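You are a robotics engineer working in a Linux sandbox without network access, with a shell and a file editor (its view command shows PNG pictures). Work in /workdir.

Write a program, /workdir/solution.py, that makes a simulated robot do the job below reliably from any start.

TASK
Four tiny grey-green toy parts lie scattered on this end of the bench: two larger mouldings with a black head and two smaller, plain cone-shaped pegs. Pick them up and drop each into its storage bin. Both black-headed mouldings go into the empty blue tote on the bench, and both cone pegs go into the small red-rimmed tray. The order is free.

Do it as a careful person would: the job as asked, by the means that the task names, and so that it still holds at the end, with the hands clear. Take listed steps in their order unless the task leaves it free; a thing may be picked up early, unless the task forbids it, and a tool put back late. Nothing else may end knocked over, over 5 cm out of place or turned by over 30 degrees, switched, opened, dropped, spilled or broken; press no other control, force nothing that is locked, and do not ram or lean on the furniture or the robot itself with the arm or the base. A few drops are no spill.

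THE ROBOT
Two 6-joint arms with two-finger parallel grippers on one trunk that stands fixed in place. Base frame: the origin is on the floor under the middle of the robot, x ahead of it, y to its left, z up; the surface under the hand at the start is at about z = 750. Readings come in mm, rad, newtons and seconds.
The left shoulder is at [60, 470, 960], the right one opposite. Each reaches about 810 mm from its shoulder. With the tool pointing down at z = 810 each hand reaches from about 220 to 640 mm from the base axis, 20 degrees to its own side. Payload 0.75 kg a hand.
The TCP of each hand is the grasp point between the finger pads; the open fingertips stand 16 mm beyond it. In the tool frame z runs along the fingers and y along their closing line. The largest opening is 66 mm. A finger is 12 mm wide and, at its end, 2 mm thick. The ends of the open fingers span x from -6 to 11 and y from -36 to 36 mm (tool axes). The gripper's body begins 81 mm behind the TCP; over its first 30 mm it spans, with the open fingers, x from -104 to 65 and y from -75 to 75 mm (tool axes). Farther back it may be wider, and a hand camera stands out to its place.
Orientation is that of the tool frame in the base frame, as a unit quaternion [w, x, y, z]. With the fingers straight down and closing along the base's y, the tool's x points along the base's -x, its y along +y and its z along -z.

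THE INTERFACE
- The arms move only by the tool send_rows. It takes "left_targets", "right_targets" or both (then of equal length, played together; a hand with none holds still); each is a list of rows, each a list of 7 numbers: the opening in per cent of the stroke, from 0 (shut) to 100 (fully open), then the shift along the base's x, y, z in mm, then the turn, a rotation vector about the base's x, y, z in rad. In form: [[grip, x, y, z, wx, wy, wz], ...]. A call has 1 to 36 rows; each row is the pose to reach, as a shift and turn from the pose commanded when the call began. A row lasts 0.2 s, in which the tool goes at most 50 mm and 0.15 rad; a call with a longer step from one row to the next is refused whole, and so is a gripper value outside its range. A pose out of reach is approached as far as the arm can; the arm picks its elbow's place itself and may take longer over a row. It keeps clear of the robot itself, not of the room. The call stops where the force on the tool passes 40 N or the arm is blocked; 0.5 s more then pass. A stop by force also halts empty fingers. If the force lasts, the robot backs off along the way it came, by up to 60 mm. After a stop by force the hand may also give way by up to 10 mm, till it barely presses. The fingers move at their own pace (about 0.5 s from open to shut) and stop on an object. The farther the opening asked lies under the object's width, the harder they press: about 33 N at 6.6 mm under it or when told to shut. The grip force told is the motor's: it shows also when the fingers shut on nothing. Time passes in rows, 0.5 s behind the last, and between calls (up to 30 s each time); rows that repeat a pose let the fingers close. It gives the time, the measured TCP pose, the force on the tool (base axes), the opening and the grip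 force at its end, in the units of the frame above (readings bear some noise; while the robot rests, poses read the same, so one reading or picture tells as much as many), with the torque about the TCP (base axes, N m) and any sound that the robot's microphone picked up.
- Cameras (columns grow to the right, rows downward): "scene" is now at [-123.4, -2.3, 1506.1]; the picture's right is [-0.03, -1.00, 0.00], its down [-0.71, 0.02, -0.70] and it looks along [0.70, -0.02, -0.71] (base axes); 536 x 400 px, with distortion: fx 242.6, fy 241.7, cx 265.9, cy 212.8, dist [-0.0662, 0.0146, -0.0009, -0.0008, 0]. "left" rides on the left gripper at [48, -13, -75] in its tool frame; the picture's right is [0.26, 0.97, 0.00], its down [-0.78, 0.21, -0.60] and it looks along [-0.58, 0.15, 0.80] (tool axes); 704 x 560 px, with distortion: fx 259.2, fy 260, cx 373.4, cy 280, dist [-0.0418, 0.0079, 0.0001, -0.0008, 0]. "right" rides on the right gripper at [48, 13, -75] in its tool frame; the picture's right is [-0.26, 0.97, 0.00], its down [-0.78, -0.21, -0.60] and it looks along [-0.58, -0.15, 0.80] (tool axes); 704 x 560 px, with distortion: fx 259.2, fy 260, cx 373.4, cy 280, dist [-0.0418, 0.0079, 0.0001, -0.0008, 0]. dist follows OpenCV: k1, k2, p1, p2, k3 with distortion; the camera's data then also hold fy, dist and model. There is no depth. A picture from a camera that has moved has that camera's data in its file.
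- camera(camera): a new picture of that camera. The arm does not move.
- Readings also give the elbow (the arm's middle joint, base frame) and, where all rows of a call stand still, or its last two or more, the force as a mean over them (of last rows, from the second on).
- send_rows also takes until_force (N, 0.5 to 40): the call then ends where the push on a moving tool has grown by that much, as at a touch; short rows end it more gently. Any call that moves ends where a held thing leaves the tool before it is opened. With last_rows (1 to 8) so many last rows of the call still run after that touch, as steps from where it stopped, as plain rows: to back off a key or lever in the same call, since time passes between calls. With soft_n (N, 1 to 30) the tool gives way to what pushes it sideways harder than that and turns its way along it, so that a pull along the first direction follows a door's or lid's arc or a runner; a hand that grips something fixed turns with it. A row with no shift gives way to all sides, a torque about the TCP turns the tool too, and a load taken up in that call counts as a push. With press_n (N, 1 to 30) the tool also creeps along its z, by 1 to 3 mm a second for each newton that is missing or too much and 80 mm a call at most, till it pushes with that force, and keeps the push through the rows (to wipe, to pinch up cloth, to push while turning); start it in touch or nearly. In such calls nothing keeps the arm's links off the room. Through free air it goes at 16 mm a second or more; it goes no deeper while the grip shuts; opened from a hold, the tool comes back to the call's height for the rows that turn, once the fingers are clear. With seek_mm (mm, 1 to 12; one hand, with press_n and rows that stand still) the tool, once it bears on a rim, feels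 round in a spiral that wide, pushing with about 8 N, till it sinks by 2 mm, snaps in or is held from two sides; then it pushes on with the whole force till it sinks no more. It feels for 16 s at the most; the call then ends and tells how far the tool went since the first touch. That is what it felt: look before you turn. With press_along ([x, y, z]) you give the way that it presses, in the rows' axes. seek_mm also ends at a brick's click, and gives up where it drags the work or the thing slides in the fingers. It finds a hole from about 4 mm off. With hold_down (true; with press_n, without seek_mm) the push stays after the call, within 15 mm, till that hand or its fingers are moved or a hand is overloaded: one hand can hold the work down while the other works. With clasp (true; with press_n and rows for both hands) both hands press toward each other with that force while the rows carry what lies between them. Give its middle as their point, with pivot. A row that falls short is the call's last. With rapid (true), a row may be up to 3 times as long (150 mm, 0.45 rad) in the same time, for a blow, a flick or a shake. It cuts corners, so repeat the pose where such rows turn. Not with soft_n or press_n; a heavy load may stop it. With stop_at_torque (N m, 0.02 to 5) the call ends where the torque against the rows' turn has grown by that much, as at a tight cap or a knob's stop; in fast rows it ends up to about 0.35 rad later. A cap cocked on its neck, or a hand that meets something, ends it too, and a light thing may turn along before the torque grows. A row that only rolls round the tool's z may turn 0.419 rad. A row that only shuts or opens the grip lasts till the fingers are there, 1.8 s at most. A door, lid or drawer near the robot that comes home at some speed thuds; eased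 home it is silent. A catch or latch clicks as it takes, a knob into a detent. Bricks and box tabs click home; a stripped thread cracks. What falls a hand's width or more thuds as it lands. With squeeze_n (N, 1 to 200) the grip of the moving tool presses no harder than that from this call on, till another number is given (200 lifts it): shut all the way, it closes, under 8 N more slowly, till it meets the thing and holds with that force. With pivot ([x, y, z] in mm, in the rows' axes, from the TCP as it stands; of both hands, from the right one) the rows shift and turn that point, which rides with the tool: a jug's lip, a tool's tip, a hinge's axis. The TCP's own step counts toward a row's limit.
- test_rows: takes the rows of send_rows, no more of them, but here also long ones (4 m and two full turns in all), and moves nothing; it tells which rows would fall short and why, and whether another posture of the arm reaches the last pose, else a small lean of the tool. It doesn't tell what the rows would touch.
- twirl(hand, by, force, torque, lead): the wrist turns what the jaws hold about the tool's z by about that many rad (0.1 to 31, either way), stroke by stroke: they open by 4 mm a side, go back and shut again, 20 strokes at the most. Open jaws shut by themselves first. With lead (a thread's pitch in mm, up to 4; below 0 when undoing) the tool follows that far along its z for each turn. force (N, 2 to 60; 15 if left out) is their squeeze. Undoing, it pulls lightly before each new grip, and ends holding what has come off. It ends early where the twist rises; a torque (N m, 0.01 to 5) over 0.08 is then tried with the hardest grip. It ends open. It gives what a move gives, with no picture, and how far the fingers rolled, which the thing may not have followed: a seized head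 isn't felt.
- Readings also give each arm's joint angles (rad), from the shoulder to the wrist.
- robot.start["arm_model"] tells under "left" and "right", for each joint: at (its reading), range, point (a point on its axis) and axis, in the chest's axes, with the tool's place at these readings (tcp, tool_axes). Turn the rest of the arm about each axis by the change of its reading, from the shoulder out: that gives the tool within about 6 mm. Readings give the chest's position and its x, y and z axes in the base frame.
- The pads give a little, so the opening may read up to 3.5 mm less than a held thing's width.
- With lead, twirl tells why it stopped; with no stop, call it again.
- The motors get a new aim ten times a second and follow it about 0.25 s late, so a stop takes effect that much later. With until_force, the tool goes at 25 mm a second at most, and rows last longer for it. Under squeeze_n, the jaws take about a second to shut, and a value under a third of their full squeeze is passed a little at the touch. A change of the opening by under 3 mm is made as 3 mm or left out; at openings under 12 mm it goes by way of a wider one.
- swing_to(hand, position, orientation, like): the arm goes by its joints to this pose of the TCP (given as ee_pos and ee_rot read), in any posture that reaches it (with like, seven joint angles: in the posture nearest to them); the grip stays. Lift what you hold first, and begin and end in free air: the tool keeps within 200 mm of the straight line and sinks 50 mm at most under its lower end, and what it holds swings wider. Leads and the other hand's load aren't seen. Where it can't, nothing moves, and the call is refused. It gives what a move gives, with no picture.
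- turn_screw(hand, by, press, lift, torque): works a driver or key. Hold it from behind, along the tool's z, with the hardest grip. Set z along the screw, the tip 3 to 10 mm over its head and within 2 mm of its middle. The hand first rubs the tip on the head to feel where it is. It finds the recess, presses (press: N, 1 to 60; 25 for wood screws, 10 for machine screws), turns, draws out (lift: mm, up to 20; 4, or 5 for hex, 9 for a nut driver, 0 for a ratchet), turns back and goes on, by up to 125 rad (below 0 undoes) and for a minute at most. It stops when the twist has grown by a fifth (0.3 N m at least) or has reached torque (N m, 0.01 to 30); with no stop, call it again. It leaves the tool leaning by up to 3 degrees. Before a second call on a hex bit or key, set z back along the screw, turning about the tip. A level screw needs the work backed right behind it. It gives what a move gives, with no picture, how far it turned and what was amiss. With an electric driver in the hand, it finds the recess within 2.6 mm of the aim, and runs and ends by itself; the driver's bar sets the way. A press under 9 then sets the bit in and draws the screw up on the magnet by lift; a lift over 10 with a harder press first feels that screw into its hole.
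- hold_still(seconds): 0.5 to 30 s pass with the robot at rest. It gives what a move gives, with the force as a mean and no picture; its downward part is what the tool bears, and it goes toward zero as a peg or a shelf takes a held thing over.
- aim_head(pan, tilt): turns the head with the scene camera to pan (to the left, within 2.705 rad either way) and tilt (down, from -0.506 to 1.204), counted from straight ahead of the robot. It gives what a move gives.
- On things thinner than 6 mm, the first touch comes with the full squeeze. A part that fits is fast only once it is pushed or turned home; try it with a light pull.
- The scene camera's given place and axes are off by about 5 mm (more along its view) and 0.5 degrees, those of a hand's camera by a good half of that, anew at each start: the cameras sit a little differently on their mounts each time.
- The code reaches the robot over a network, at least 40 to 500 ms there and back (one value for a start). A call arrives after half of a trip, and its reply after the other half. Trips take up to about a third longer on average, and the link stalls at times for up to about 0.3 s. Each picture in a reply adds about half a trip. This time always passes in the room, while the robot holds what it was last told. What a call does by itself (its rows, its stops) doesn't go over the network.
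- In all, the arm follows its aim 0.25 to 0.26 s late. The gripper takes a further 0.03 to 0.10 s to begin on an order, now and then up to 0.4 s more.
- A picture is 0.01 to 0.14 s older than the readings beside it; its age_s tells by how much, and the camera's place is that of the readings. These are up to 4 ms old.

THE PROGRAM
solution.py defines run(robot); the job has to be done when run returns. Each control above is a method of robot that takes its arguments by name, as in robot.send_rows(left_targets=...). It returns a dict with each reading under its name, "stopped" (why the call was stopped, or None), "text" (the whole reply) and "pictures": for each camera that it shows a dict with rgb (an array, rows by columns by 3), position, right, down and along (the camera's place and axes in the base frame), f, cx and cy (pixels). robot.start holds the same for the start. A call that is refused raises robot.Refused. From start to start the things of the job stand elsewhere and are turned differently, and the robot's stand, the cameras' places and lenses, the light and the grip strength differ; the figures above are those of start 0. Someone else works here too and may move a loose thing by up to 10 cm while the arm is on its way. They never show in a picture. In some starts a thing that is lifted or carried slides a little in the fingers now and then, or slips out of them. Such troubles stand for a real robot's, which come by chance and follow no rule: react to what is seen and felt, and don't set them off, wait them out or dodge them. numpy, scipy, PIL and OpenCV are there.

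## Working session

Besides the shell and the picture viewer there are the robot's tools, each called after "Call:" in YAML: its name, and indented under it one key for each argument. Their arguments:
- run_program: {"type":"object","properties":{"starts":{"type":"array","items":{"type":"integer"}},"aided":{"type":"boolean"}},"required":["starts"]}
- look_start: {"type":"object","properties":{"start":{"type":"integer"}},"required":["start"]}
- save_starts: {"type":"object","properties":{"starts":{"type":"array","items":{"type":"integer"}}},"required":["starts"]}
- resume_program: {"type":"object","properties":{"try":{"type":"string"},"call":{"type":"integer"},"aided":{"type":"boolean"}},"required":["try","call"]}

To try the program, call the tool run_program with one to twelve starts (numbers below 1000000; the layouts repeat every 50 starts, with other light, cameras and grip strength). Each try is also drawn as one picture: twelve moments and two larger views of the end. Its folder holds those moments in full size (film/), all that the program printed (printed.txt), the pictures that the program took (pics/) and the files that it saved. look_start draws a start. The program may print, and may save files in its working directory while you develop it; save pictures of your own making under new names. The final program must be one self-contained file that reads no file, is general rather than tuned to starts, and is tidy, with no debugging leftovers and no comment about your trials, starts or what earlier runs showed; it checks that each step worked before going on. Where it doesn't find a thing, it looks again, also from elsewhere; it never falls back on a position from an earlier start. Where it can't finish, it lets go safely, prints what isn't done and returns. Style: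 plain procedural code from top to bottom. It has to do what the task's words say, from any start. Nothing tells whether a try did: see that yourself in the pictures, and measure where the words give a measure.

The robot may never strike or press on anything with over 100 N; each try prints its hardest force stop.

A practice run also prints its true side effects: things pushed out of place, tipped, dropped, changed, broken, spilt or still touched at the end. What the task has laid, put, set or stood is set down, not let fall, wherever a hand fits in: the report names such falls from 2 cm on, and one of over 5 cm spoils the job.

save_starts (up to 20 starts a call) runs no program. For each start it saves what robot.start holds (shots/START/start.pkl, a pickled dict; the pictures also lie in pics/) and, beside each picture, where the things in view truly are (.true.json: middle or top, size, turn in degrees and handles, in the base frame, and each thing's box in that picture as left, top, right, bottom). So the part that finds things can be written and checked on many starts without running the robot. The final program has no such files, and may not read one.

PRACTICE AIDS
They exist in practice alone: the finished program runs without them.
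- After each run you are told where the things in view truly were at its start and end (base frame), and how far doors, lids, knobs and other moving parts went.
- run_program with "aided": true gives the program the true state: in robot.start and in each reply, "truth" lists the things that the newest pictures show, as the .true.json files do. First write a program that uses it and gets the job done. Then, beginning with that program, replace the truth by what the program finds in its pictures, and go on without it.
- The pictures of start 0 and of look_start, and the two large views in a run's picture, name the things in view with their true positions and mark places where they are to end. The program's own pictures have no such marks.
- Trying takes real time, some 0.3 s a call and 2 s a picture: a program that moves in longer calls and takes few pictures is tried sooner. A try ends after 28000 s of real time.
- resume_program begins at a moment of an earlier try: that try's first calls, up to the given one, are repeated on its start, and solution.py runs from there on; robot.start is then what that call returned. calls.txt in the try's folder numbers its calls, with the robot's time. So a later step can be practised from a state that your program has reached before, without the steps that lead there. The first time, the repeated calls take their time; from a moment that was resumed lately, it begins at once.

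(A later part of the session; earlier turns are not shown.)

```bash
cd /workdir; ls; wc -l main.py; sed -n 1,330p main.py
```

```text
R.pkl
__pycache__
an1.py
an10.py
an2.py
an3.py
an4.py
an5.py
an6.py
an7.py
an8.py
an9.py
b_0.pkl
b_4.pkl
bins0.py
bins1.py
brief.py
census.py
census2.py
cl2.py
cl3.py
cl4.py
cl5.py
cl6.py
closeup.py
closings.py
col.py
core.py
crops.py
det0.py
dr.py
ds.py
exp1.py
exp10.py
exp11.py
exp12.py
exp13.py
exp14.py
exp15.py
exp16.py
exp17.py
exp2.py
exp3.py
exp4.py
exp5.py
exp6.py
exp7.py
exp8.py
exp9.py
final.py
full.py
kin.py
lib.py
m.txt
main.py
main_v11.py
main_v12.py
main_v13.py
main_v14.py
main_v15.py
main_v16.py
moved.py
moved2.py
mv2.py
p.txt
patches.pkl
patches2.pkl
pics
rec.py
rec2.py
replay.py
res.py
res2.py
res3.py
res4.py
res5.py
res6.py
runs
s_a.pkl
s_b.pkl
shape0.py
sheet.py
shots
slips.py
slips2.py
solution.py
start0
summ.py
summ.txt
t1.py
t10.py
t11.py
t12.py
t13.py
t14.py
t15.py
t16.py
t2.py
t3.py
t4.py
t5.py
t6.py
t7.py
t8.py
t9.py
tips.py
tr.py
tun.py
v.png
v2.png
1031 main.py
"""Puts the two black-headed mouldings into the blue tote and the two cone pegs into the red-rimmed tray.

Lengths are in mm. A hand's pose is the place of the middle of its fingertips and its axes, in the base frame.
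"""
from itertools import product
from types import SimpleNamespace

import cv2
import numpy as np
from scipy.optimize import least_squares
from scipy.spatial.transform import Rotation

# The bench
MAT_Z = 753.0
PART_Z = 756.5
BIN_FLOOR_Z = 756.0
BINS_AREA = (530, 50), (230, 420)  # middle and half size of the stretch of bench that is searched for the bins
RELEASE_GAP = 8.0
EACH_KIND = 2
ROUNDS = 9

# The robot; points of the hand are in its tool frame
STROKE = 66.0
GRIP_OPENING = 28.0
OVERLAP = 1.8
EDGE_WIDTH = 4.4
HOLD_N = 2
OPEN_N = 7
ARM_LENGTH = 606.0
WRIST_REACH = 555.0
TRUNK_FRONT = 136.0
TIP = np.array([3.5, 0.0, 15.5])
TIP_CORNER = np.array([8.5, 0.0, 15.5])
WRIST = np.array([0.0, 0.0, -200.0])
DOWN = np.diag([-1.0, 1.0, -1.0])
FINGER = np.array([(-56, -28, 28, 25), (-10, -12, 14, 10), (15.5, -2.5, 9, 2.5)])  # z, least x, most x, thickness

# The ways a part can rest. It consists of convex pieces, each the hull of discs (x, y, height, radius).
# Its width between the fingers and the cost of that grip go by the twist from its x to the closing line.
# The hand tips along with its x by dip; leaning it further costs lean_cost a degree.
SHAPES = [
    SimpleNamespace(  # flat, x toward the head
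        kind="moulding", dip=0, lean_cost=0.05, twists=[0, 15, 30, 42, 55, 65, 78, 90],
        widths=[16.6, 16.2, 15.4, 15, 14, 13.4, 12.6, 12.4], costs=[1, 1.6, 5, 12, 6, 2.5, 0.6, 0],
        pieces=[[(x, y, height, r) for x, y, r in ((-4.8, 0, 3.7), (-0.9, 2.8, 3.3), (-0.9, -2.8, 3.3))
                 for height in (0.4, 4.4)], [(4.9, 0, 3.6, 2.8), (4.9, 0, 6.5, 2.8)]]),
    SimpleNamespace(  # lying, x toward the pin
        kind="peg", dip=6.3, lean_cost=0.25, twists=[0, 8, 12, 24, 45, 90],
        widths=[13.1, 13.3, 13.3, 13.3, 12, 11], costs=[5, 0, 2, 12, 25, 25],
        pieces=[[(-5.8, 4.6, 2.6, 0.9), (-5.8, -4.6, 2.6, 0.9), (-5.5, 0, 6, 0.9), (-6.2, 0, 0.6, 0.9),
                 (1.7, 1.5, 1.9, 0.9), (1.7, -1.5, 1.9, 0.9)], [(1.7, 0, 1.9, 0.9), (5.6, 0, 1.6, 0.9)]]),
    SimpleNamespace(  # standing on its oval base, x across the flat sides
        kind="peg", dip=0, lean_cost=0.15, twists=[0, 10, 25, 90], widths=[5.1, 5.1, 6, 10], costs=[0, 1, 12, 25],
        pieces=[[(0, 3.2, 0.5, 1.8), (0, -3.2, 0.5, 1.8), (0, 1.1, 0.6, 2.8), (0, -1.1, 0.6, 2.8), (0, 0, 9.4, 1.6)],
                [(0, 0, 9.4, 0.9), (0, 0, 12.9, 0.9)]]),
]
FAINT_SCORE, FAIR_SCORE, CLEAR_SCORE = 0.6, 0.8, 0.88  # likeness to a shape: is still there, is a part, gives its place
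PATCH_MM = 0.25
PATCH_GRID = np.dstack(np.meshgrid(*[np.arange(-64, 65) * PATCH_MM] * 2))
PATCH_RADIUS = np.linalg.norm(PATCH_GRID, axis=-1)
CIRCLE = np.c_[np.cos(np.arange(12) * np.pi / 6), np.sin(np.arange(12) * np.pi / 6)]


class Setback(Exception):
    """A step did not work out."""


# ---------------------------------------------------------------- poses and motion

def turn(vector):
    return Rotation.from_rotvec(vector).as_matrix()


def turn_between(axes, goal):
    return Rotation.from_matrix(goal @ axes.T).as_rotvec()


def angle_between(axes, goal):
    return np.linalg.norm(turn_between(axes, goal))


def attitude(yaw, lean=0.0):
    """Tool axes with the fingers down, tipped forward by lean and then turned by yaw (degrees)."""
    return turn([0, 0, np.radians(yaw)]) @ turn([0, -np.radians(lean), 0]) @ DOWN


def drawn_back(tip, axes, height):
    """Where the fingertips are once the hand has risen by this height along its own length."""
    return tip + axes[:, 2] * height / axes[2, 2]


def distance(a, b):
    return np.linalg.norm(np.subtract(a, b), axis=-1)


def read_pose(reading, name):
    w, x, y, z = reading[name + "_ee_rot"]
    return np.array(reading[name + "_ee_pos"], float), Rotation.from_quat([x, y, z, w]).as_matrix()


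def camera_axes(picture):
    return Rotation.from_matrix(np.array([picture["right"], picture["down"], picture["along"]]).T).as_matrix()


def new_arm(robot, name, side):
    picture = robot.start["pictures"][name]
    place, axes = read_pose(robot.start, name)
    model = robot.start["arm_model"][name]
    chest = np.array(robot.start["chest position"])
    return SimpleNamespace(
        robot=robot, name=name, side=side, model=model, chest=chest, shoulder=chest + model["point"][1],
        reading=robot.start, opening=STROKE, squeeze=OPEN_N, parked=False, cast=(0, 0), offsets=np.zeros(6), tracks=[],
        mount_place=axes.T @ (picture["position"] - place), mount_axes=axes.T @ camera_axes(picture),
        mount_shift=np.zeros(3), mount_known=False, last_grip=None)


def other_arm(job, arm):
    return next(other for other in job.arms if other is not arm)


def joint_lines(arm):
    """A point on each joint's axis and its direction, in the base frame."""
    lines, axes, origin = [], np.eye(3), arm.chest
    for at, point, axis, angle in zip(arm.model["at"], np.array(arm.model["point"]), np.array(arm.model["axis"]),
                                      arm.reading[arm.name + "_joint angles"]):
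        if axis.any():
            lines.append([origin + axes @ point, axes @ axis])
            step = turn(axis * (angle - at))
            origin, axes = origin + axes @ (point - step @ point), axes @ step
    return np.array(lines)


def pose_error(lines, offsets):
    """The rigid motion (turn, shift) from a read pose to the true one, given the joints' offsets."""
    axes, shift = np.eye(3), np.zeros(3)
    for j in reversed(range(6)):
        point, step = lines[..., j, 0, :], turn(lines[..., j, 1, :] * offsets[j])
        axes, shift = step @ axes, point + (step @ (shift - point)[..., None])[..., 0]
    return axes, shift


def tip_pose(arm):
    place, axes = read_pose(arm.reading, arm.name)
    error, shift = pose_error(joint_lines(arm), arm.offsets)
    return error @ (place + axes @ TIP) + shift, error @ axes


def row_to(arm, tip, axes):
    """The shift and turn that take the hand from where it is to this pose."""
    place, now = read_pose(arm.reading, arm.name)
    error, shift = pose_error(joint_lines(arm), arm.offsets)
    axes, tip = error.T @ axes, error.T @ (tip - shift)
    return np.r_[tip - axes @ TIP - place, turn_between(now, axes)]


def targets(arm, rows):
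    return {arm.name + "_targets": [[100 * arm.opening / STROKE, *map(float, row)] for row in rows]}


def send(arm, rows):
    arm.parked = False
    arm.reading = arm.robot.send_rows(**targets(arm, rows), squeeze_n=arm.squeeze)
    if arm.reading["stopped"]:
        raise Setback(arm.reading["stopped"])


def move(arm, tip, axes, step=25.0):
    row = row_to(arm, tip, axes)
    count = int(np.clip(np.ceil(max(np.linalg.norm(row[:3]) / step, np.linalg.norm(row[3:]) / 0.1)), 1, 34))
    send(arm, [row * min(1, i / count) for i in range(1, count + 3)])


def reach(arm, tip, axes, step=25.0):
    """Moves to a pose, and again where friction has left the hand short of it."""
    for _ in range(4):
        move(arm, tip, axes, step)
        miss = distance(tip_pose(arm)[0], tip)
        if miss < 9:
            return
    if miss > 20:
        raise Setback(f"the {arm.name} hand stays {miss:.0f} mm short of its aim")


def set_opening(arm, opening, squeeze=OPEN_N):
    arm.opening, arm.squeeze = opening, squeeze
    send(arm, np.zeros((3, 6)))


def nudge(arm, up):
    send(arm, [[0, 0, up, 0, 0, 0]] * 3)


def grip_width(arm):
    return arm.reading[arm.name + "_grip_width"]


def push_down(arm):
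    return arm.reading.get(arm.name + "_mean force", arm.reading[arm.name + "_contact_force"])[2]


# ---------------------------------------------------------------- pictures

def take_view(camera):
    """A picture as logarithms of its colours, freed of the cast that the grey bench last showed in this camera."""
    picture = camera.robot.camera(camera=camera.name)["pictures"][camera.name]
    red, green, blue = cv2.split(np.log(cv2.GaussianBlur(picture["rgb"].astype(np.float32), (0, 0), 0.6) + 12))
    grey = (green > np.log(80)) & (green < np.log(240)) & (abs(red - green) < 0.25) & (abs(blue - green) < 0.3)
    if grey.sum() > 40000:
        camera.cast = np.median((red - green)[grey]), np.median((blue - green)[grey])
    return SimpleNamespace(
        red=red - camera.cast[0], green=green, blue=blue - camera.cast[1], clear=np.ones(green.shape, bool),
        lens=np.array([[picture["f"], 0, picture["cx"]], [0, picture["fy"], picture["cy"]], [0, 0, 1]]),
        dist=np.array(picture["dist"], float), place=np.array(picture["position"], float), axes=camera_axes(picture))


def look(arm):
    """A picture from the hand's camera, with its corrected pose and a mask of what the fingers leave clear."""
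    view = take_view(arm)
    view.lines, view.width = joint_lines(arm), grip_width(arm)
    view.read_axes = view.axes @ arm.mount_axes.T
    view.read_place = view.place - view.read_axes @ arm.mount_place
    correct_view(arm, view)
    clear = np.uint8(view.clear)
    for side in (-1, 1):
        pixels = project_tool(view, finger_points(view.width, side, FINGER[:, 0]))
        end = pixels[-4:].mean(0)
        outline = np.vstack([pixels, end + 4 * (pixels[:-4] - end)]).clip(-9000, 9000)
        cv2.fillConvexPoly(clear, cv2.convexHull(np.int32(outline)), 0)
    view.clear = cv2.erode(clear, np.ones((3, 3)), borderValue=0) > 0
    return view


def correct_view(arm, view):
    error, shift = pose_error(view.lines, arm.offsets)
    view.tool_place, view.tool_axes = error @ view.read_place + shift, error @ view.read_axes
    view.place = view.tool_place + view.tool_axes @ (arm.mount_place + arm.mount_shift)
    view.axes = view.tool_axes @ arm.mount_axes
    return view


def project(view, points):
    local = (np.reshape(points, (-1, 3)) - view.place) @ view.axes
    x, y = (local[:, :2] / np.maximum(local[:, 2:], 1e-3)).T
    k1, k2, p1, p2, k3 = view.dist
    r = x * x + y * y
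    gain = 1 + r * (k1 + r * (k2 + r * k3))
    bent = np.c_[x * gain + 2 * p1 * x * y + p2 * (r + 2 * x * x), y * gain + p1 * (r + 2 * y * y) + 2 * p2 * x * y]
    return bent * np.diag(view.lens)[:2] + view.lens[:2, 2]


def project_tool(view, points):
    return project(view, view.tool_place + np.reshape(points, (-1, 3)) @ view.tool_axes.T)


def rays_of(view, pixels):
    flat = cv2.undistortPoints(np.reshape(pixels, (-1, 1, 2)).astype(float), view.lens, view.dist)[:, 0]
    return np.c_[flat, np.ones(len(flat))]


def on_plane(view, rays, z):
    rays = rays @ view.axes.T
    return view.place[:2] + rays[..., :2] * (z - view.place[2]) / np.minimum(rays[..., 2:], -1e-6)


def top_views(view, images, centre):
    """The images as seen from straight above, in a square round this place at the parts' height."""
    pixels = project(view, np.dstack([centre + PATCH_GRID, np.full_like(PATCH_RADIUS, PART_Z)]))
    pixels = np.float32(pixels.reshape(PATCH_GRID.shape).clip(-9000, 9000))
    return [cv2.remap(np.float32(image), pixels, None, cv2.INTER_LINEAR) for image in images]


# ---------------------------------------------------------------- calibration

def calibrate_mount(arm, views):
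    """Finds the open fingertips in the pictures and shifts the camera's mount to match."""
    view = correct_view(arm, views[-1])
    light = np.mean([np.exp(np.max([v.red, v.green, v.blue], 0)) for v in views], 0)
    corners = np.array([TIP_CORNER + [0, side * view.width / 2, 0] for side in (-1, 1)])
    found = []
    for corner in corners:
        pixel, shank = project_tool(view, [corner, [0, corner[1], -15]])
        left, top = np.round(pixel).astype(int) - 28
        window = cv2.resize(light[top:top + 57, left:left + 57], None, fx=4, fy=4, interpolation=cv2.INTER_CUBIC)
        dark, bright = np.percentile(window, [5, 70])
        finger = cv2.morphologyEx(np.uint8(window < 0.55 * dark + 0.45 * bright), cv2.MORPH_OPEN, np.ones((5, 5)))
        count, labels, stats, _ = cv2.connectedComponentsWithStats(finger)
        if count < 2:
            return
        points = (np.argwhere(labels == 1 + stats[1:, 4].argmax())[:, ::-1] + 0.5) / 4 - 0.5 + [left, top]
        found.append(points[(points @ (pixel - shank)).argmax()])
    fit = least_squares(lambda shift: (project_tool(view, corners - shift) - found).ravel(), np.zeros(3))
    dbg("mount", arm.name, fit.x, fit.fun)
    if np.linalg.norm(fit.fun) < 2.5 and np.abs(fit.x).max() < 10:
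        arm.mount_shift, arm.mount_known = fit.x, True


def calibrate_joints(arm):
    """Fits the joints' offsets so that all sightings of a part that lay still meet at one place on the mat."""
    tracks = [track for track in arm.tracks if len(track) > 1][-12:]
    if not tracks:
        return
    sightings = [s for track in tracks for s in track]
    owner = np.repeat(np.arange(len(tracks)), [len(track) for track in tracks])
    lines = np.array([s.view.lines for s in sightings])
    origins = np.array([s.view.read_place + s.view.read_axes @ (arm.mount_place + arm.mount_shift) for s in sightings])
    rays = np.array([s.view.read_axes @ arm.mount_axes @ s.ray for s in sightings])
    spread = np.radians([1.0, 0.8, 0.8, 3.0, 2.0, 3.0])

    def misfit(x):
        error, shift = pose_error(lines, x * spread)
        origin, ray = (error @ origins[..., None])[..., 0] + shift, (error @ rays[..., None])[..., 0]
        depth = (PART_Z - origin[:, 2]) / ray[:, 2]
        spots = origin[:, :2] + ray[:, :2] * depth[:, None]
        weights = 1 / (0.8 + 0.004 * depth / -ray[:, 2])
        means = np.array([np.average(spots[owner == k], 0, weights[owner == k] ** 2) for k in range(len(tracks))])
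        return np.r_[((spots - means[owner]) * weights[:, None]).ravel(), x]

    fit = least_squares(misfit, arm.offsets / spread, loss="soft_l1")
    arm.offsets = fit.x * spread
    dbg("joints", arm.name, np.degrees(arm.offsets).round(1), len(sightings), fit.fun[:-6].std().round(2))


# ---------------------------------------------------------------- finding the parts

def part_patch(view, centre):
    """A top view that is 0 on grey or blue ground and about 0.2 on a part; None if the place is partly hidden."""
    cyan, blue, clear = top_views(view, (view.green - view.red, view.blue - view.green, view.clear), centre)
    if clear[PATCH_RADIUS < 8].mean() < 0.9:
        return None
    ground = (PATCH_RADIUS > 11) & (clear > 0.5)
```

```bash
cd /workdir; sed -n 330,700p main.py
```

```text
    ground = (PATCH_RADIUS > 11) & (clear > 0.5)
    more_cyan, more_blue = cyan - np.median(cyan[ground]), blue - np.median(blue[ground])
    patch = -more_blue / 4 if np.median(blue[ground]) > 0.35 else more_cyan - np.maximum(more_blue, 0)
    return np.float32(patch.clip(0, 0.22) * (clear > 0.5))


def silhouette(shape, heading, slope):
    image = np.zeros((97, 97), np.uint8)
    axes = turn([0, 0, np.radians(heading)])[:2, :2]
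    for piece in shape.pieces:
        points = np.vstack([axes @ [x, y] + slope * (MAT_Z + h - PART_Z) + r * CIRCLE for x, y, h, r in piece])
        cv2.fillConvexPoly(image, cv2.convexHull(np.int32(8 * (points / PATCH_MM + 48))), 255, cv2.LINE_AA, 3)
    return np.float32(image)


def match_shape(view, patch, centre, shape):
    """The score, heading and place of the best fit of this shape's silhouette to a top view."""
    way = np.r_[centre, PART_Z] - view.place
    blur = 1.3 * np.linalg.norm(way) / view.lens[0, 0] / PATCH_MM

    def fit_at(heading):
        template = cv2.GaussianBlur(silhouette(shape, heading, way[:2] / -way[2]), (0, 0), blur)
        scores = cv2.matchTemplate(patch, template, cv2.TM_CCOEFF_NORMED)
        _, score, _, at = cv2.minMaxLoc(scores)
        xy = centre + (np.array(at) - len(scores) // 2) * PATCH_MM
        return SimpleNamespace(shape=shape, score=score, heading=heading, xy=xy)

    rough = best_fit(map(fit_at, range(0, 360, 6))).heading
    return best_fit(map(fit_at, range(rough - 4, rough + 5, 2)))


def best_fit(fits, kind=None):
    return max((fit for fit in fits if kind in (None, fit.shape.kind)), key=lambda fit: fit.score)


def sighting_at(view, centre, neighbour=None):
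    """How well each shape fits what lies at this place; a neighbour's side of the picture is left out.

    The moulding_lead is above 0 for a moulding and below for a peg.
    """
    patch = part_patch(view, centre)
    if patch is None or np.percentile(patch[PATCH_RADIUS < 8], 85) < 0.07:
        return SimpleNamespace(score=0)
    if neighbour is not None:
        patch[distance(centre + PATCH_GRID, neighbour) < PATCH_RADIUS] = 0
    fits = [match_shape(view, patch, centre, shape) for shape in SHAPES]
    best = best_fit(fits)
    dbg("   blob", best.xy, "d %.0f" % distance(np.r_[centre, PART_Z], view.place), *["%s %.2f %d" % (k, f.score, f.heading) for k, f in zip("mps", fits)], "" if neighbour is None else "half")
    ray = (np.r_[best.xy, PART_Z] - view.place) @ view.axes
    return SimpleNamespace(
        view=view, xy=best.xy, ray=ray / np.linalg.norm(ray), range=np.linalg.norm(ray), score=best.score,
        fits=fits, moulding_lead=best_fit(fits, "moulding").score - best_fit(fits, "peg").score)


def pair_at(view, spots):
    """Sightings of two parts that lie side by side on these spots, or none."""
    if len(spots) < 20:
        return []
    spread = spots - spots.mean(0)
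    side = spread @ np.linalg.svd(spread, full_matrices=False)[2][0] > 0
    one, other = spots[side].mean(0), spots[~side].mean(0)
    pair = [sighting_at(view, one, other), sighting_at(view, other, one)]
    return pair if min(s.score for s in pair) > CLEAR_SCORE and distance(pair[0].xy, pair[1].xy) > 9 else []


def find_parts(view, least_score=FAIR_SCORE):
    """Sightings of all parts that lie in full view."""
    cyan, blue = view.green - view.red, view.blue - view.green
    teal = (cyan - np.maximum(blue, 0) > 0.08) & (blue < 0.4) & (view.green > np.log(34)) & view.clear
    _, _, stats, centres = cv2.connectedComponentsWithStats(np.uint8(teal))
    sightings = []
    for k in np.argsort(-stats[1:, 4])[:40] + 1:
        centre = on_plane(view, rays_of(view, centres[k]), PART_Z)[0]
        if stats[k, 4] < 10 or centre[0] < TRUNK_FRONT or any(distance(centre, s.xy) < 10 for s in sightings):
            continue
        if distance(centre, view.place[:2]) > 1.4 * max(view.place[2] - PART_Z, 95):
            continue
        found = [sighting_at(view, centre)]
        if 0.5 < found[0].score < CLEAR_SCORE:
            spots = on_plane(view, rays_of(view, np.argwhere(teal)[:, ::-1]), PART_Z)
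            found = pair_at(view, spots[distance(spots, centre) < 26]) or found
        sightings += [s for s in found if s.score > least_score and all(distance(s.xy, t.xy) > 5 for t in sightings)]
    return sightings


def spot_of(arm, sighting):
    return on_plane(correct_view(arm, sighting.view), sighting.ray, PART_Z)


# ---------------------------------------------------------------- finding the bins

def new_bins():
    """Each kind's bin. Its foot lies back under its rim; its sections (z, half sizes) outline what is blue or red."""
    tote = SimpleNamespace(name="tote", half=np.array([100, 155]), rim=822, wall=22, undercut=14, band=None, pose=None,
                           sections=np.array([(821, 100, 155), (808, 100, 155), (794, 95, 152), (780, 92, 152),
                                              (766, 89, 152), (753, 86, 155)]))
    tray = SimpleNamespace(name="tray", half=np.array([55, 100]), rim=776, wall=10, undercut=6, band=3, pose=None,
                           sections=np.array([(775, 52, 97), (770, 53, 98)]))
    return {"moulding": tote, "peg": tray}


def outside(xy, pose, half):
    """Distance from a rectangle with round corners, negative inside it."""
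    c, s = np.cos(pose[2]), np.sin(pose[2])
    q = np.abs((xy - pose[:2]) @ [[c, -s], [s, c]]) - half + 13
    return np.linalg.norm(np.maximum(q, 0), axis=-1) + np.minimum(q.max(-1), 0) - 13


def in_bin(box, xy):
    return outside(xy, box.pose, box.half) < -box.undercut - 1


def bin_pixels(box, view):
    """1 where a pixel has the bin's colour, -1 where it surely has not, else 0."""
    red, green, blue = view.red, view.green, view.blue
    if box.name == "tote":
        coloured, plain = (blue - red > 0.55) & (blue - green > 0.3) & (blue > np.log(55)), blue - red < 0.4
    else:
        coloured = (red - green > 0.18) & (red - blue > 0.12) & (green - blue < 0.4 * (red - green)) & (red > np.log(60))
        plain = red - green < 0.08
    return (1 * coloured - (plain & (green > np.log(75)))) * view.clear


def fit_bin(box, views, stride=3):
    """Moves the bin's pose to where its outline explains the pictures; tells whether it was seen."""
    spots, signs = [], []
    for view in views:
        sign = bin_pixels(box, view)[::stride, ::stride]
        rays = rays_of(view, np.argwhere(np.ones(sign.shape))[:, ::-1] * stride)
        spot = np.array([on_plane(view, rays, z) for z in box.sections[:, 0]])
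        near = (sign.ravel() != 0) & (outside(spot[0], box.pose, box.half) < 125)
        spots.append(spot[:, near])
        signs.append(sign.ravel()[near])
    spots, signs = np.concatenate(spots, 1), np.concatenate(signs)
    if (signs > 0).sum() < 50:
        return False

    def misses(pose, every=1):
        gap = outside(spots[:, ::every], pose, box.sections[:, None, 1:])
        gap = (gap if box.band is None else abs(gap) - box.band).min(0)
        return np.maximum(gap * signs[::every], 0)

    def refine(start):
        pose = least_squares(lambda pose: np.r_[4 * np.sqrt(np.log1p((misses(pose) / 4) ** 2)),
                                                (pose - start) * [2, 2, 500]], start, x_scale=[1, 1, 0.01], xtol=1e-4).x
        return pose, (misses(pose) > 6).sum() / (signs > 0).sum()

    old = box.pose
    pose, wrong = refine(old)
    if wrong > 0.06 or distance(pose[:2], old[:2]) > 25:
        every = 1 + len(signs) // 2500
        shift = min(product(range(-120, 121, 12), range(-120, 121, 12), [0]), key=lambda shift: (
            np.log1p((misses(old + shift, every) / 10) ** 2).sum() + 0.1 * np.linalg.norm(shift)))
        pose, wrong = min((pose, wrong), refine(old + shift), key=lambda fit: fit[1])
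    dbg("   bin", box.name, pose * [1, 1, 57.3], "from", old * [1, 1, 57.3], "wrong %.2f n %d" % (wrong, (signs > 0).sum()))
    if wrong < 0.2:
        box.pose = pose
    return wrong < 0.2


def find_bin(box, view):
    """Fits the bin afresh, starting from the middle of all that has its colour on the bench."""
    spots = on_plane(view, rays_of(view, np.argwhere(np.ones(view.clear.shape))[:, ::-1]), box.rim - 10)
    coloured = (bin_pixels(box, view).ravel() > 0) & (abs(spots - BINS_AREA[0]) < BINS_AREA[1]).all(1)
    if not coloured.any():
        return False
    box.pose = np.r_[np.median(spots[coloured], 0), 0]
    return fit_bin(box, [view], 1)


# ---------------------------------------------------------------- room and reach

def finger_points(opening, side, levels):
    sections = np.array([np.interp(levels, FINGER[:, 0], column) for column in FINGER.T[1:]]).T
    return np.array([(x, side * (opening / 2 + y), z) for z, (least, most, thick) in zip(levels, sections)
                     for x in (least, most) for y in (0, thick)])


def hand_points(tips, axes, opening=GRIP_OPENING):
    """Points on the fingers, the gripper's body, its rail and the camera, for each of these poses."""
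    fingers = [finger_points(opening, side, np.linspace(15.5, -81, 13)) for side in (-1, 1)]
    body = list(product(np.linspace(-104, 65, 11), np.linspace(-75, 75, 9), [-81]))
    others = [(0, -100, -120), (0, 100, -120), *product([64], [-35, 0, 35], [-62])]
    return np.asarray(tips)[..., None, :] + (np.vstack([*fingers, body, others]) - TIP) @ np.swapaxes(axes, -1, -2)


def from_wall(box, xy, z):
    """How far the points lie outward of the bin's wall, and how far inward of it, each at its own height."""
    from_rim = outside(xy, box.pose, box.half)
    return np.array([from_rim + np.interp(z, [MAT_Z, box.rim - 14], [box.undercut, 0]), -from_rim - box.wall])


def room_for(job, tips, axes, parts=()):
    """The least gap between the hand and the bins, the trunk or these parts, for each pose.

    All of the hand that is below a bin's rim has to keep to one side of its wall.
    """
    points = hand_points(tips, axes)
    xy, z = points[..., :2], points[..., 2]
    gaps = [(xy[..., 0] - TRUNK_FRONT).min(-1)]
    gaps += [np.maximum(from_wall(box, xy, z), z - box.rim).min(-1).max(0) for box in job.bins.values()]
    gaps += [np.maximum(distance(xy, part.xy) - 4, z - MAT_Z).min(-1) for part in parts]
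    return np.min(gaps, 0)


def wrist_from_shoulder(arm, tips, axes):
    return tips + axes @ (WRIST - TIP) - arm.shoulder


def stretch(arm, tips, axes):
    """How far the wrist lies beyond its easy reach."""
    return np.linalg.norm(wrist_from_shoulder(arm, tips, axes), axis=-1) - WRIST_REACH


def wrist_bend(arm, tips, axes):
    """By how many degrees the hand points down more steeply than the forearm; a straight wrist cannot steer."""
    wrist = wrist_from_shoulder(arm, tips, axes)
    span, level = np.linalg.norm(wrist, axis=-1), np.linalg.norm(wrist[:, :2], axis=-1)
    forearm = np.arccos(np.minimum(span / ARM_LENGTH, 1)) - np.arctan2(wrist[:, 2], level)
    return np.degrees(np.arctan2(-axes[:, 2, 2], (axes[:, :2, 2] * wrist[:, :2]).sum(1) / level) - forearm)


def best_poses(job, arm, tips, axes, costs, parts, least_room):
    """The poses that the arm reaches with enough room for the hand, best first."""
    tips, axes = np.array(tips), np.array(axes)
    room, over, bend = room_for(job, tips, axes, parts), stretch(arm, tips, axes), wrist_bend(arm, tips, axes)
    costs = (costs + np.interp(room, [-3, 5, 10, 20], [60, 8, 3, 0]) + np.interp(over, [-25, 0, 25], [0, 1, 5])
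             + np.interp(bend, [5, 12, 22], [10, 3, 0]))
    return [SimpleNamespace(tip=tips[k], axes=axes[k], cost=costs[k], room=room[k])
            for k in np.argsort(costs) if room[k] > least_room and over[k] < 25 and bend[k] > 5]


def first_in_reach(arm, poses):
    """Tests the poses, ever more sparsely down the list, and gives the first that the robot finds in reach, or None."""
    for pose in [poses[k] for k in sorted({int(1.2 ** n) - 1 for n in range(40)}) if k < len(poses)]:
        rows = [row_to(arm, pose.tip + [0, 0, rise], pose.axes) for rise in (100, 0)]
        if "would fall short" not in arm.robot.test_rows(**targets(arm, rows))["text"]:
            return pose
    return None


def grips(job, arm, part):
    """The ways for this arm to grip the part. Where it has failed before they cost more, and alike ones the most."""
    now, fit, middle = tip_pose(arm)[1], best_fit(part.fits, part.kind), -27 * arm.side
    shape = fit.shape
    failed = [axes for name, xy, axes in job.failures if name == arm.name and distance(xy, part.xy) < 15]
    dip = turn(turn([0, 0, np.radians(fit.heading)]) @ [0, np.radians(shape.dip), 0])
    tips, axes, costs = [], [], []
    for twist, lean in product(range(-88, 90, 4), (0, 8, 15, 22, 30, 36, -10, -20)):
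        yaw = middle + (fit.heading + twist - middle) % 180 - 90
        if abs(yaw - middle) < 88:
            ahead = turn([0, 0, np.radians(yaw)])[:2, 0] * 7 * np.sin(np.radians(lean))
            tips.append(np.r_[part.xy + ahead, MAT_Z])
            axes.append(dip @ attitude(yaw, lean))
            penalty = sum(2 if angle_between(earlier, axes[-1]) < 0.25 else 0.5 for earlier in failed)
            costs.append(np.interp(abs(twist), shape.twists, shape.costs) + shape.lean_cost * max(lean, -1.5 * lean)
                         + 0.2 * angle_between(now, axes[-1]) + penalty)
    return best_poses(job, arm, tips, axes, np.array(costs), [p for p in job.parts if p is not part], -3)


def releases(job, arm, part, spots, middle, heights):
    """The ways to let the part go at one of these spots: best low, near the middle and the hand, apart from others."""
    here, others = tip_pose(arm)[0], [p for p in job.parts if p is not part]
    spot_costs = [0.015 * distance(spot, middle) + 0.06 * min(distance(spot, here[:2]), 60)
                  + 0.1 * sum(max(50 - distance(spot, p.xy), 0) for p in others) for spot in spots]
    outward = np.degrees(np.arctan2(*(middle - arm.shoulder[:2])[::-1]))
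    tips, axes, costs = [], [], []
    for swing, lean in product((0, -18, 18, -36, 36), (0, 8, 16, 24, 32, 38)):
        pose = attitude(outward + swing, lean)
        for (spot, cost), z in product(zip(spots, spot_costs), heights):
            tips.append(np.r_[spot, z])
            axes.append(pose)
            costs.append(cost + 0.03 * lean + 0.005 * abs(swing) + np.interp(z - heights[0], [0, 20, 40], [0, 3, 12]))
    return best_poses(job, arm, tips, axes, np.array(costs), others, 5)


def bin_releases(job, arm, part):
    box = job.bins[part.kind]
    steps = np.array(list(product(np.linspace(-1, 1, 5), np.linspace(-1, 1, 8)))) * (box.half - box.wall - 32)
    spots = box.pose[:2] + steps @ turn([0, 0, box.pose[2]])[:2, :2].T
    return releases(job, arm, part, spots, box.pose[:2], BIN_FLOOR_Z + np.array([0, 8, 16, 24, 36]))


def handover_releases(job, arm, part):
    """The ways to set the part down in front of the bins, where the other arm reaches it."""
    middle = np.array([front_of_bins(job) - 110, -25 * arm.side])
    spots = [spot for spot in middle + list(product(range(-40, 41, 20), range(-50, 51, 25)))
             if stretch(other_arm(job, arm), np.r_[spot, MAT_Z], attitude(0)) < -15]
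    return releases(job, arm, part, spots, middle, [MAT_Z]) if spots else []


def front_of_bins(job):
    return min(box.pose[0] - box.half[0] for box in job.bins.values())


def travel(job, arm, tip, axes):
    """Goes up as far as the bins on the way require, across, and down to the pose."""
    here, now = tip_pose(arm)
    shares = np.linspace(0, 1, 25)[:, None]
    points = hand_points((here + shares * (tip - here)) * [1, 1, 0], turn(shares * turn_between(now, axes)) @ now, STROKE)
    tops = [np.where(from_wall(box, points[..., :2], box.rim).max(0) < 20, box.rim, MAT_Z) for box in job.bins.values()]
    safe_z = (np.max(tops, 0) - points[..., 2]).max() + 35
    if here[2] < safe_z - 5:
        reach(arm, drawn_back(here, now, safe_z - here[2]), now, 12)
    reach(arm, np.r_[tip[:2], max(tip[2], safe_z)], axes)
    if tip[2] < safe_z - 5:
        move(arm, tip, axes, 12)


def park(arm):
    """Lifts the hand clear of everything and takes it to its own side."""
    if not arm.parked:
        here, now = tip_pose(arm)
        if here[2] < 880:
            reach(arm, drawn_back(here, now, 890 - here[2]), now)
        arm.opening = STROKE
        reach(arm, np.array([280, 340 * arm.side, 960]), attitude(0))
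        arm.parked = True


def park_both(job):
    for arm in job.arms:
        park(arm)


# ---------------------------------------------------------------- taking stock

def overviews(job):
    """Pictures of the bench from the head, turned this way and that, and then from each raised hand."""
    yield take_view(job.head)
    for pan, tilt in ((0.3, 0.7), (-0.3, 0.7), (0.0, 0.8)):
        job.robot.aim_head(pan=pan, tilt=tilt)
        yield take_view(job.head)
    for arm in job.arms:
        reach(arm, np.array([500, 60 + 170 * arm.side, 1000]), attitude(0, 35))
        view = look(arm)
        park(arm)
        yield view


def find_bins(job):
    missing = job.bins.values()
    for view in overviews(job):
        missing = [box for box in missing if not find_bin(box, view)]
        if not missing:
            return
    raise Setback(f"the {missing[0].name} is not in sight")


def bin_on_side(job, side):
    return max(job.bins.values(), key=lambda box: box.pose[1] * side)


def viewpoints(job, arm, wide):
    """Poses from which to see this arm's half of the bench and into the bin on it."""
    x, y, _ = bin_on_side(job, arm.side).pose
    front = max(front_of_bins(job), 370)
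    poses = [(front - 100, y, 960, 0, 0), (front - 60, y - 50, 900, 30, 0), (front - 100, y + 40, 870, -30, 0),
             (x - 10, y, 950, 0, 12)]
    if wide:
        poses += [(x + 60, y + 30 * arm.side, 960, 0, 30), (x, y - 140 * arm.side, 930, -30 * arm.side, 15),
                  (front - 20, y - 150 * arm.side, 900, 0, 0), (front - 130, y + 110 * arm.side, 930, 0, 0)]
    for *tip, yaw, lean in poses:
        tip, axes = np.array(tip, float), attitude(yaw, lean)
        while stretch(arm, tip, axes) > -5:
            tip[:2] -= 0.01 * wrist_from_shoulder(arm, tip, axes)[:2]
        yield tip, axes


def survey(job, arm, wide):
    """Looks the arm's half of the bench over, calibrates the arm on what it sees and returns the parts' tracks."""
```

```bash
cd /workdir; sed -n 700,1100p main.py; cat rec.py
```

```text
    """Looks the arm's half of the bench over, calibrates the arm on what it sees and returns the parts' tracks."""
    park(other_arm(job, arm))
    arm.opening = STROKE
    views, tracks = [], []
    for tip, axes in viewpoints(job, arm, wide):
        travel(job, arm, tip, axes)
        views.append(look(arm))
    if not arm.mount_known:
        calibrate_mount(arm, views[:3])
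    for view in views:
        for sighting in find_parts(correct_view(arm, view)):
            gaps = [distance(spot_of(arm, track[-1]), sighting.xy) if track[-1].view is not view else np.inf
                    for track in tracks]
            if min(gaps, default=np.inf) < 22:
                tracks[np.argmin(gaps)].append(sighting)
            else:
                tracks.append([sighting])
                arm.tracks.append(tracks[-1])
        calibrate_joints(arm)
    for box in job.bins.values():
        fit_bin(box, [correct_view(arm, view) for view in views], 4)
    for track in tracks:
        for sighting in track:
            sighting.xy = spot_of(arm, sighting)
    return [track for track in tracks if not in_bin(bin_on_side(job, -arm.side), track[0].xy)]


def new_part(job, sightings):
    """A part as these sightings show it. Lying in a bin counts a little for being of that bin's kind."""
    nearest = min(sightings, key=lambda s: s.range)
    lead = np.average([s.moulding_lead for s in sightings], weights=[s.score ** 8 / s.range ** 2 for s in sightings])
    lead += 0.08 * in_bin(job.bins["moulding"], nearest.xy) - 0.08 * in_bin(job.bins["peg"], nearest.xy)
    return SimpleNamespace(xy=nearest.xy, fits=nearest.fits, moulding_lead=lead)


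def take_stock(job, wide):
    """Finds the bins and lists the parts afresh, with the kind, place and heading of each."""
    park_both(job)
    find_bins(job)
    groups = []
    for arm in job.arms:
        unmatched = list(groups)
        for track in survey(job, arm, wide):
            gaps = [distance(group[0].xy, track[0].xy) for group in unmatched]
            if min(gaps, default=np.inf) < 32:
                unmatched.pop(np.argmin(gaps)).extend(track)
            else:
                groups.append(list(track))
    parts = [new_part(job, group) for group in groups if len(group) > 1 or group[0].score > 0.84]
    job.parts = sorted(parts, key=lambda part: part.moulding_lead)
    pegs = sum(part.moulding_lead < 0 for part in parts)
    if len(parts) <= 2 * EACH_KIND:
        pegs = np.clip(pegs, len(parts) - EACH_KIND, EACH_KIND)
    for k, part in enumerate(job.parts):
        part.kind = "peg" if k < pegs else "moulding"
        dbg("PART", part.kind, part.xy, best_fit(part.fits, part.kind).heading, "lead %.2f" % part.moulding_lead, "stored" if stored(job, part) else "")


def stored(job, part):
    return in_bin(job.bins[part.kind], part.xy)


# ---------------------------------------------------------------- moving one part

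def follow_bins(job, view):
    """Refits the bins to a hand's picture, after the head's camera has shown whether one was moved far."""
    overview = take_view(job.head)
    for box in job.bins.values():
        old = box.pose
        fit_bin(box, [overview], 1)
        if distance(box.pose[:2], old[:2]) < 35:
            box.pose = old
        fit_bin(box, [view])


def sight_part(job, part, view, within, least_score=FAIR_SCORE):
    """The sighting nearest to the part's place that is not of another part; None if there is none."""
    others = [p.xy for p in job.parts if p is not part]
    sightings = [s for s in find_parts(view, least_score) if distance(s.xy, part.xy) < within
                 and all(distance(s.xy, xy) > min(20, distance(s.xy, part.xy)) for xy in others)]
    return min(sightings, key=lambda s: distance(s.xy, part.xy), default=None)


def choose_arm(job, part):
    """The arm that best grips the part and reaches its bin; else one that can pass it to the other."""
    choices = []
    for arm in job.arms:
        grip = first_in_reach(arm, grips(job, arm, part))
        if grip:
            end = first_in_reach(arm, bin_releases(job, arm, part))
            choices.append((grip.cost + (end.cost if end else 24), arm))
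            dbg("   arm", arm.name, "grip %.1f" % grip.cost, "end %.1f" % end.cost if end else "no end")
    if not choices:
        raise Setback("neither hand gets to it")
    return min(choices, key=lambda choice: choice[0])[1]


def choose_grip(job, arm, part):
    grip = first_in_reach(arm, grips(job, arm, part))
    if grip is None:
        raise Setback(f"the {arm.name} hand has no clear way to it")
    return grip


def choose_release(job, arm, part):
    """A place in the part's bin or, where this arm does not reach that, on the mat for the other arm."""
    end = first_in_reach(arm, bin_releases(job, arm, part)) or first_in_reach(arm, handover_releases(job, arm, part))
    if end is None:
        raise Setback(f"the {arm.name} hand has no clear way to its bin")
    return end


def note_failure(job, arm, part):
    job.failures.append((arm.name, part.xy, tip_pose(arm)[1]))


def line_up(job, arm, part):
    """Hovers over the part until a new picture bears the chosen grip out."""
    grip = choose_grip(job, arm, part)
    for tries_left in (2, 1, 0):
        travel(job, arm, drawn_back(grip.tip, grip.axes, 95), grip.axes)
        view = look(arm)
        follow_bins(job, view)
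        sighting = sight_part(job, part, view, 130)
        if sighting is None:
            raise Setback("it is no longer where it was")
        part.xy, part.fits = sighting.xy, sighting.fits
        if sighting.score > 0.93 and abs(sighting.moulding_lead) > 0.06:
            part.kind = "moulding" if sighting.moulding_lead > 0 else "peg"
        better = choose_grip(job, arm, part)
        same_turn = angle_between(grip.axes, better.axes) < 0.3
        dbg("grip", better.tip, Rotation.from_matrix(better.axes @ DOWN.T).as_euler("ZYX", degrees=True), "cost %.1f room %.0f" % (better.cost, better.room))
        if distance(better.tip, grip.tip) < 20 and (same_turn or not tries_left):
            return (better if same_turn else grip), sighting
        grip = better
    raise Setback("it does not lie still")


def touch_down(arm, xy, axes):
    """Sinks in small steps, steering only while the fingertips are free, till they touch; then takes the weight off."""
    free, sinking = max(push_down(arm), 5), True
    for _ in range(25):
        z = tip_pose(arm)[0][2]
        if sinking:
            move(arm, np.r_[xy, z - 2], axes)
        else:
            nudge(arm, -2)
        dbg("   step", tip_pose(arm)[0] - np.r_[xy, 0], push_down(arm))
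        sinking = z - tip_pose(arm)[0][2] > 0.8
        if not sinking and push_down(arm) > free + 3:
            break
        if z < MAT_Z - 10:
            raise Setback("the fingers find no bench")
    for _ in range(10):
        nudge(arm, 1.5)
        if push_down(arm) < free - 3.5:
            break
    dbg("   touch", tip_pose(arm)[0] - np.r_[xy, 0], push_down(arm))


def hover_z(pose, height):
    """The height for the middle of the fingertips at which their lowest corner is this far above the pose."""
    corners = np.vstack([finger_points(GRIP_OPENING, side, TIP[2:]) for side in (-1, 1)]) - TIP
    return pose.tip[2] + height - (corners @ pose.axes[2]).min()


def lower_onto(job, arm, part):
    """Brings the open fingers down round the part; gives the grip if the part then lies right between them."""
    grip, sighting = line_up(job, arm, part)
    if stored(job, part):
        raise Setback("it already lies in its bin")
    aim = grip.tip[:2] - part.xy
    track = [sighting]
    arm.tracks.append(track)
    for height, within in ((60, 12), (32, 7), (15, 5)):
        move(arm, drawn_back(np.r_[part.xy + aim, hover_z(grip, 9)], grip.axes, height - 9), grip.axes, 12)
        sighting = sight_part(job, part, look(arm), within, FAINT_SCORE)
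        if sighting is None:
            return None
        if sighting.score > CLEAR_SCORE:
            track.append(sighting)
            calibrate_joints(arm)
            part.xy, part.fits = spot_of(arm, sighting), sighting.fits
    touch_down(arm, part.xy + aim, grip.axes)
    sighting = sight_part(job, part, look(arm), 6, FAINT_SCORE)
    if sighting and sighting.score > CLEAR_SCORE:
        part.xy, part.fits = sighting.xy, sighting.fits
    tip, axes = tip_pose(arm)
    across, along, _ = axes.T @ np.r_[part.xy + aim - tip[:2], 0]
    dbg("between", sighting is not None, "%.1f %.1f z %.1f" % (across, along, tip[2]))
    return grip if sighting and abs(across) < 3 and abs(along) < 4.5 and tip[2] < hover_z(grip, 9) else None


def holding(arm):
    met = grip_width(arm) > arm.opening + 1.5 or arm.reading[arm.name + "_finger_force"] > 1
    return arm.squeeze == HOLD_N and met and grip_width(arm) < 20


def check_held(arm):
    if not holding(arm):
        raise Setback("it is not in the fingers")


def close_on(arm, fit):
    """Closes gently to just under the part's width, so that a part that slips is not wedged and shot out.

    The lower finger of a tipped hand leaves the bench as it closes, so such a hand touches down again on the way.
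    """
    tip, axes = tip_pose(arm)
    twist = abs((np.degrees(np.arctan2(axes[1, 1], axes[0, 1])) - fit.heading + 90) % 180 - 90)
    width = np.interp(twist, fit.shape.twists, fit.shape.widths)
    if fit.shape.dip:
        set_opening(arm, width + 7)
        touch_down(arm, tip[:2], axes)
    set_opening(arm, width - OVERLAP, HOLD_N)
    dbg("shut", grip_width(arm), "want %.1f" % width, push_down(arm), "twist %.0f" % twist)
    for _ in range(5):
        if grip_width(arm) > width + 1.5:
            nudge(arm, 1.5)
            dbg("eased", grip_width(arm), push_down(arm))
    if fit.shape.kind == "moulding" and not holding(arm):
        set_opening(arm, EDGE_WIDTH - OVERLAP, HOLD_N)
        dbg("eased", grip_width(arm), "further")


def rise(arm, height):
    here, now = tip_pose(arm)
    move(arm, drawn_back(here, now, height), now, 6)


def pick_up(job, arm, part):
    """Grips and lifts the part. After a miss the hand rises before it opens: a finger may be resting on the part."""
    arm.opening = GRIP_OPENING
    for _ in range(6):
        arm.last_grip = lower_onto(job, arm, part)
        if arm.last_grip:
            close_on(arm, best_fit(part.fits, part.kind))
            rise(arm, 18)
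            dbg("risen", grip_width(arm), tip_pose(arm)[0][2])
            if holding(arm):
                return
            set_opening(arm, GRIP_OPENING)
        else:
            note_failure(job, arm, part)
    raise Setback("the fingers get no hold of it")


def set_down(arm, pose):
    """From above the pose: lowers the part till the fingertips are just clear of it, and opens them."""
    for height, step in ((30, 10), (14, 8), (RELEASE_GAP, 4)):
        move(arm, np.r_[pose.tip[:2], hover_z(pose, height)], pose.axes, step)
    dbg("release", tip_pose(arm)[0], "aim %.1f" % hover_z(pose, RELEASE_GAP), grip_width(arm), push_down(arm))
    set_opening(arm, GRIP_OPENING)


def put_down(job, arm, part):
    """Carries the part over its bin, checks that the bin is still there, sets the part down and looks where it lies."""
    box = job.bins[part.kind]
    for _ in range(5):
        end = choose_release(job, arm, part)
        dbg("end", end.tip, Rotation.from_matrix(end.axes @ DOWN.T).as_euler("ZYX", degrees=True), "cost %.1f room %.0f" % (end.cost, end.room))
        bound_for_bin = in_bin(box, end.tip[:2])
        travel(job, arm, np.r_[end.tip[:2], (box.rim if bound_for_bin else MAT_Z) + 40], end.axes)
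        check_held(arm)
        follow_bins(job, look(arm))
        if in_bin(box, end.tip[:2]) == bound_for_bin and room_for(job, end.tip, end.axes) > min(end.room, 16) - 5:
            break
    else:
        raise Setback("its bin does not stand still")
    set_down(arm, end)
    part.xy = end.tip[:2]
    reach(arm, end.tip + [0, 0, 100], end.axes, 12)
    sighting = sight_part(job, part, look(arm), 60)
    if sighting is None:
        raise Setback("it is not seen where it was let go")
    part.xy, part.fits = sighting.xy, sighting.fits


def let_go_safely(job, arm):
    """After a setback: sets what the hand still holds back where it was taken from, and opens."""
    try:
        if holding(arm):
            travel(job, arm, arm.last_grip.tip + [0, 0, 45], arm.last_grip.axes)
            set_down(arm, arm.last_grip)
    finally:
        set_opening(arm, GRIP_OPENING)


def put_away(job, part):
    for _ in range(2):
        park_both(job)
        arm = choose_arm(job, part)
        dbg("FETCH", part.kind, part.xy, arm.name)
        try:
            pick_up(job, arm, part)
            put_down(job, arm, part)
        except (Setback, job.robot.Refused):
            note_failure(job, arm, part)
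            let_go_safely(job, arm)
            raise
        if stored(job, part):
            return


def attempt(job, what, step, *arguments):
    try:
        step(*arguments)
        return True
    except (Setback, job.robot.Refused) as setback:
        print(f"{what}: {setback}")
        return False


def run(robot):
    job = SimpleNamespace(robot=robot, arms=[new_arm(robot, "left", 1), new_arm(robot, "right", -1)], bins=new_bins(),
                          head=SimpleNamespace(robot=robot, name="scene", cast=(0, 0)), parts=[], failures=[])
    wide, fruitless = False, 0
    for rounds_left in reversed(range(ROUNDS)):
        if not attempt(job, "Taking stock", take_stock, job, wide):
            continue
        loose = [part for part in job.parts if not stored(job, part)]
        wide = len(job.parts) < 2 * EACH_KIND and not loose
        fruitless += wide
        if not rounds_left or fruitless > 2 or not (loose or wide):
            break
        for part in sorted(loose, key=lambda part: -part.xy[1]):
            attempt(job, f"Putting a {part.kind} away", put_away, job, part)
    for arm in job.arms:
        attempt(job, f"Clearing the {arm.name} hand", park, arm)
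    for kind, box in job.bins.items():
        count = sum(part.kind == kind and stored(job, part) for part in job.parts)
        print(f"{'Done' if count >= EACH_KIND else 'Not done'}: {count} of {EACH_KIND} {kind}s seen in the {box.name}.")


import pickle as _pickle, traceback as _tb, builtins as _b, time as _time
np.set_printoptions(precision=1, suppress=True, linewidth=200)
_inner = run


class _Rec:
    def __init__(s, robot):
        s._r = robot; s.start = robot.start; s.Refused = robot.Refused; s.log = [("start", {}, robot.start)]
    def __getattr__(s, n):
        f = getattr(s._r, n)
        def g(**k):
            if len(s.log) > 900: raise RuntimeError('cap')
            r = f(**k)
            q = {a: b for a, b in r.items() if a != "text" or n == "test_rows"}
            q["pictures"] = {c: {**p, "rgb": cv2.imencode(".png", np.ascontiguousarray(p["rgb"]))[1]} for c, p in r.get("pictures", {}).items()}
            s.log.append((n, k, q))
            if r.get("stopped"): dbg("   [stopped: %s]" % r["stopped"])
            if n == "test_rows" and "would fall" in r["text"]: dbg("   [test: %s]" % r["text"][:200])
            if "sound" in r.get("text", "").lower(): dbg("   [%s]" % [l for l in r["text"].split("\n") if "sound" in l.lower()])
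            return r
        return g


def run(robot):
    rec = _Rec(robot)
    out = open("trace.txt", "w")
    def p(*a):
        _b.print("%3d" % (len(rec.log) - 1), *a, file=out); out.flush()
    def pr(*a):
        p("!!", *a); _b.print(*a)
    globals()["dbg"] = p; globals()["print"] = pr
    try:
        _inner(rec)
    except Exception:
        p(_tb.format_exc()); _b.print(_tb.format_exc())
    finally:
        p("cpu %.0f" % _time.process_time())
        _pickle.dump(rec.log, open("log.pkl", "wb"))
```

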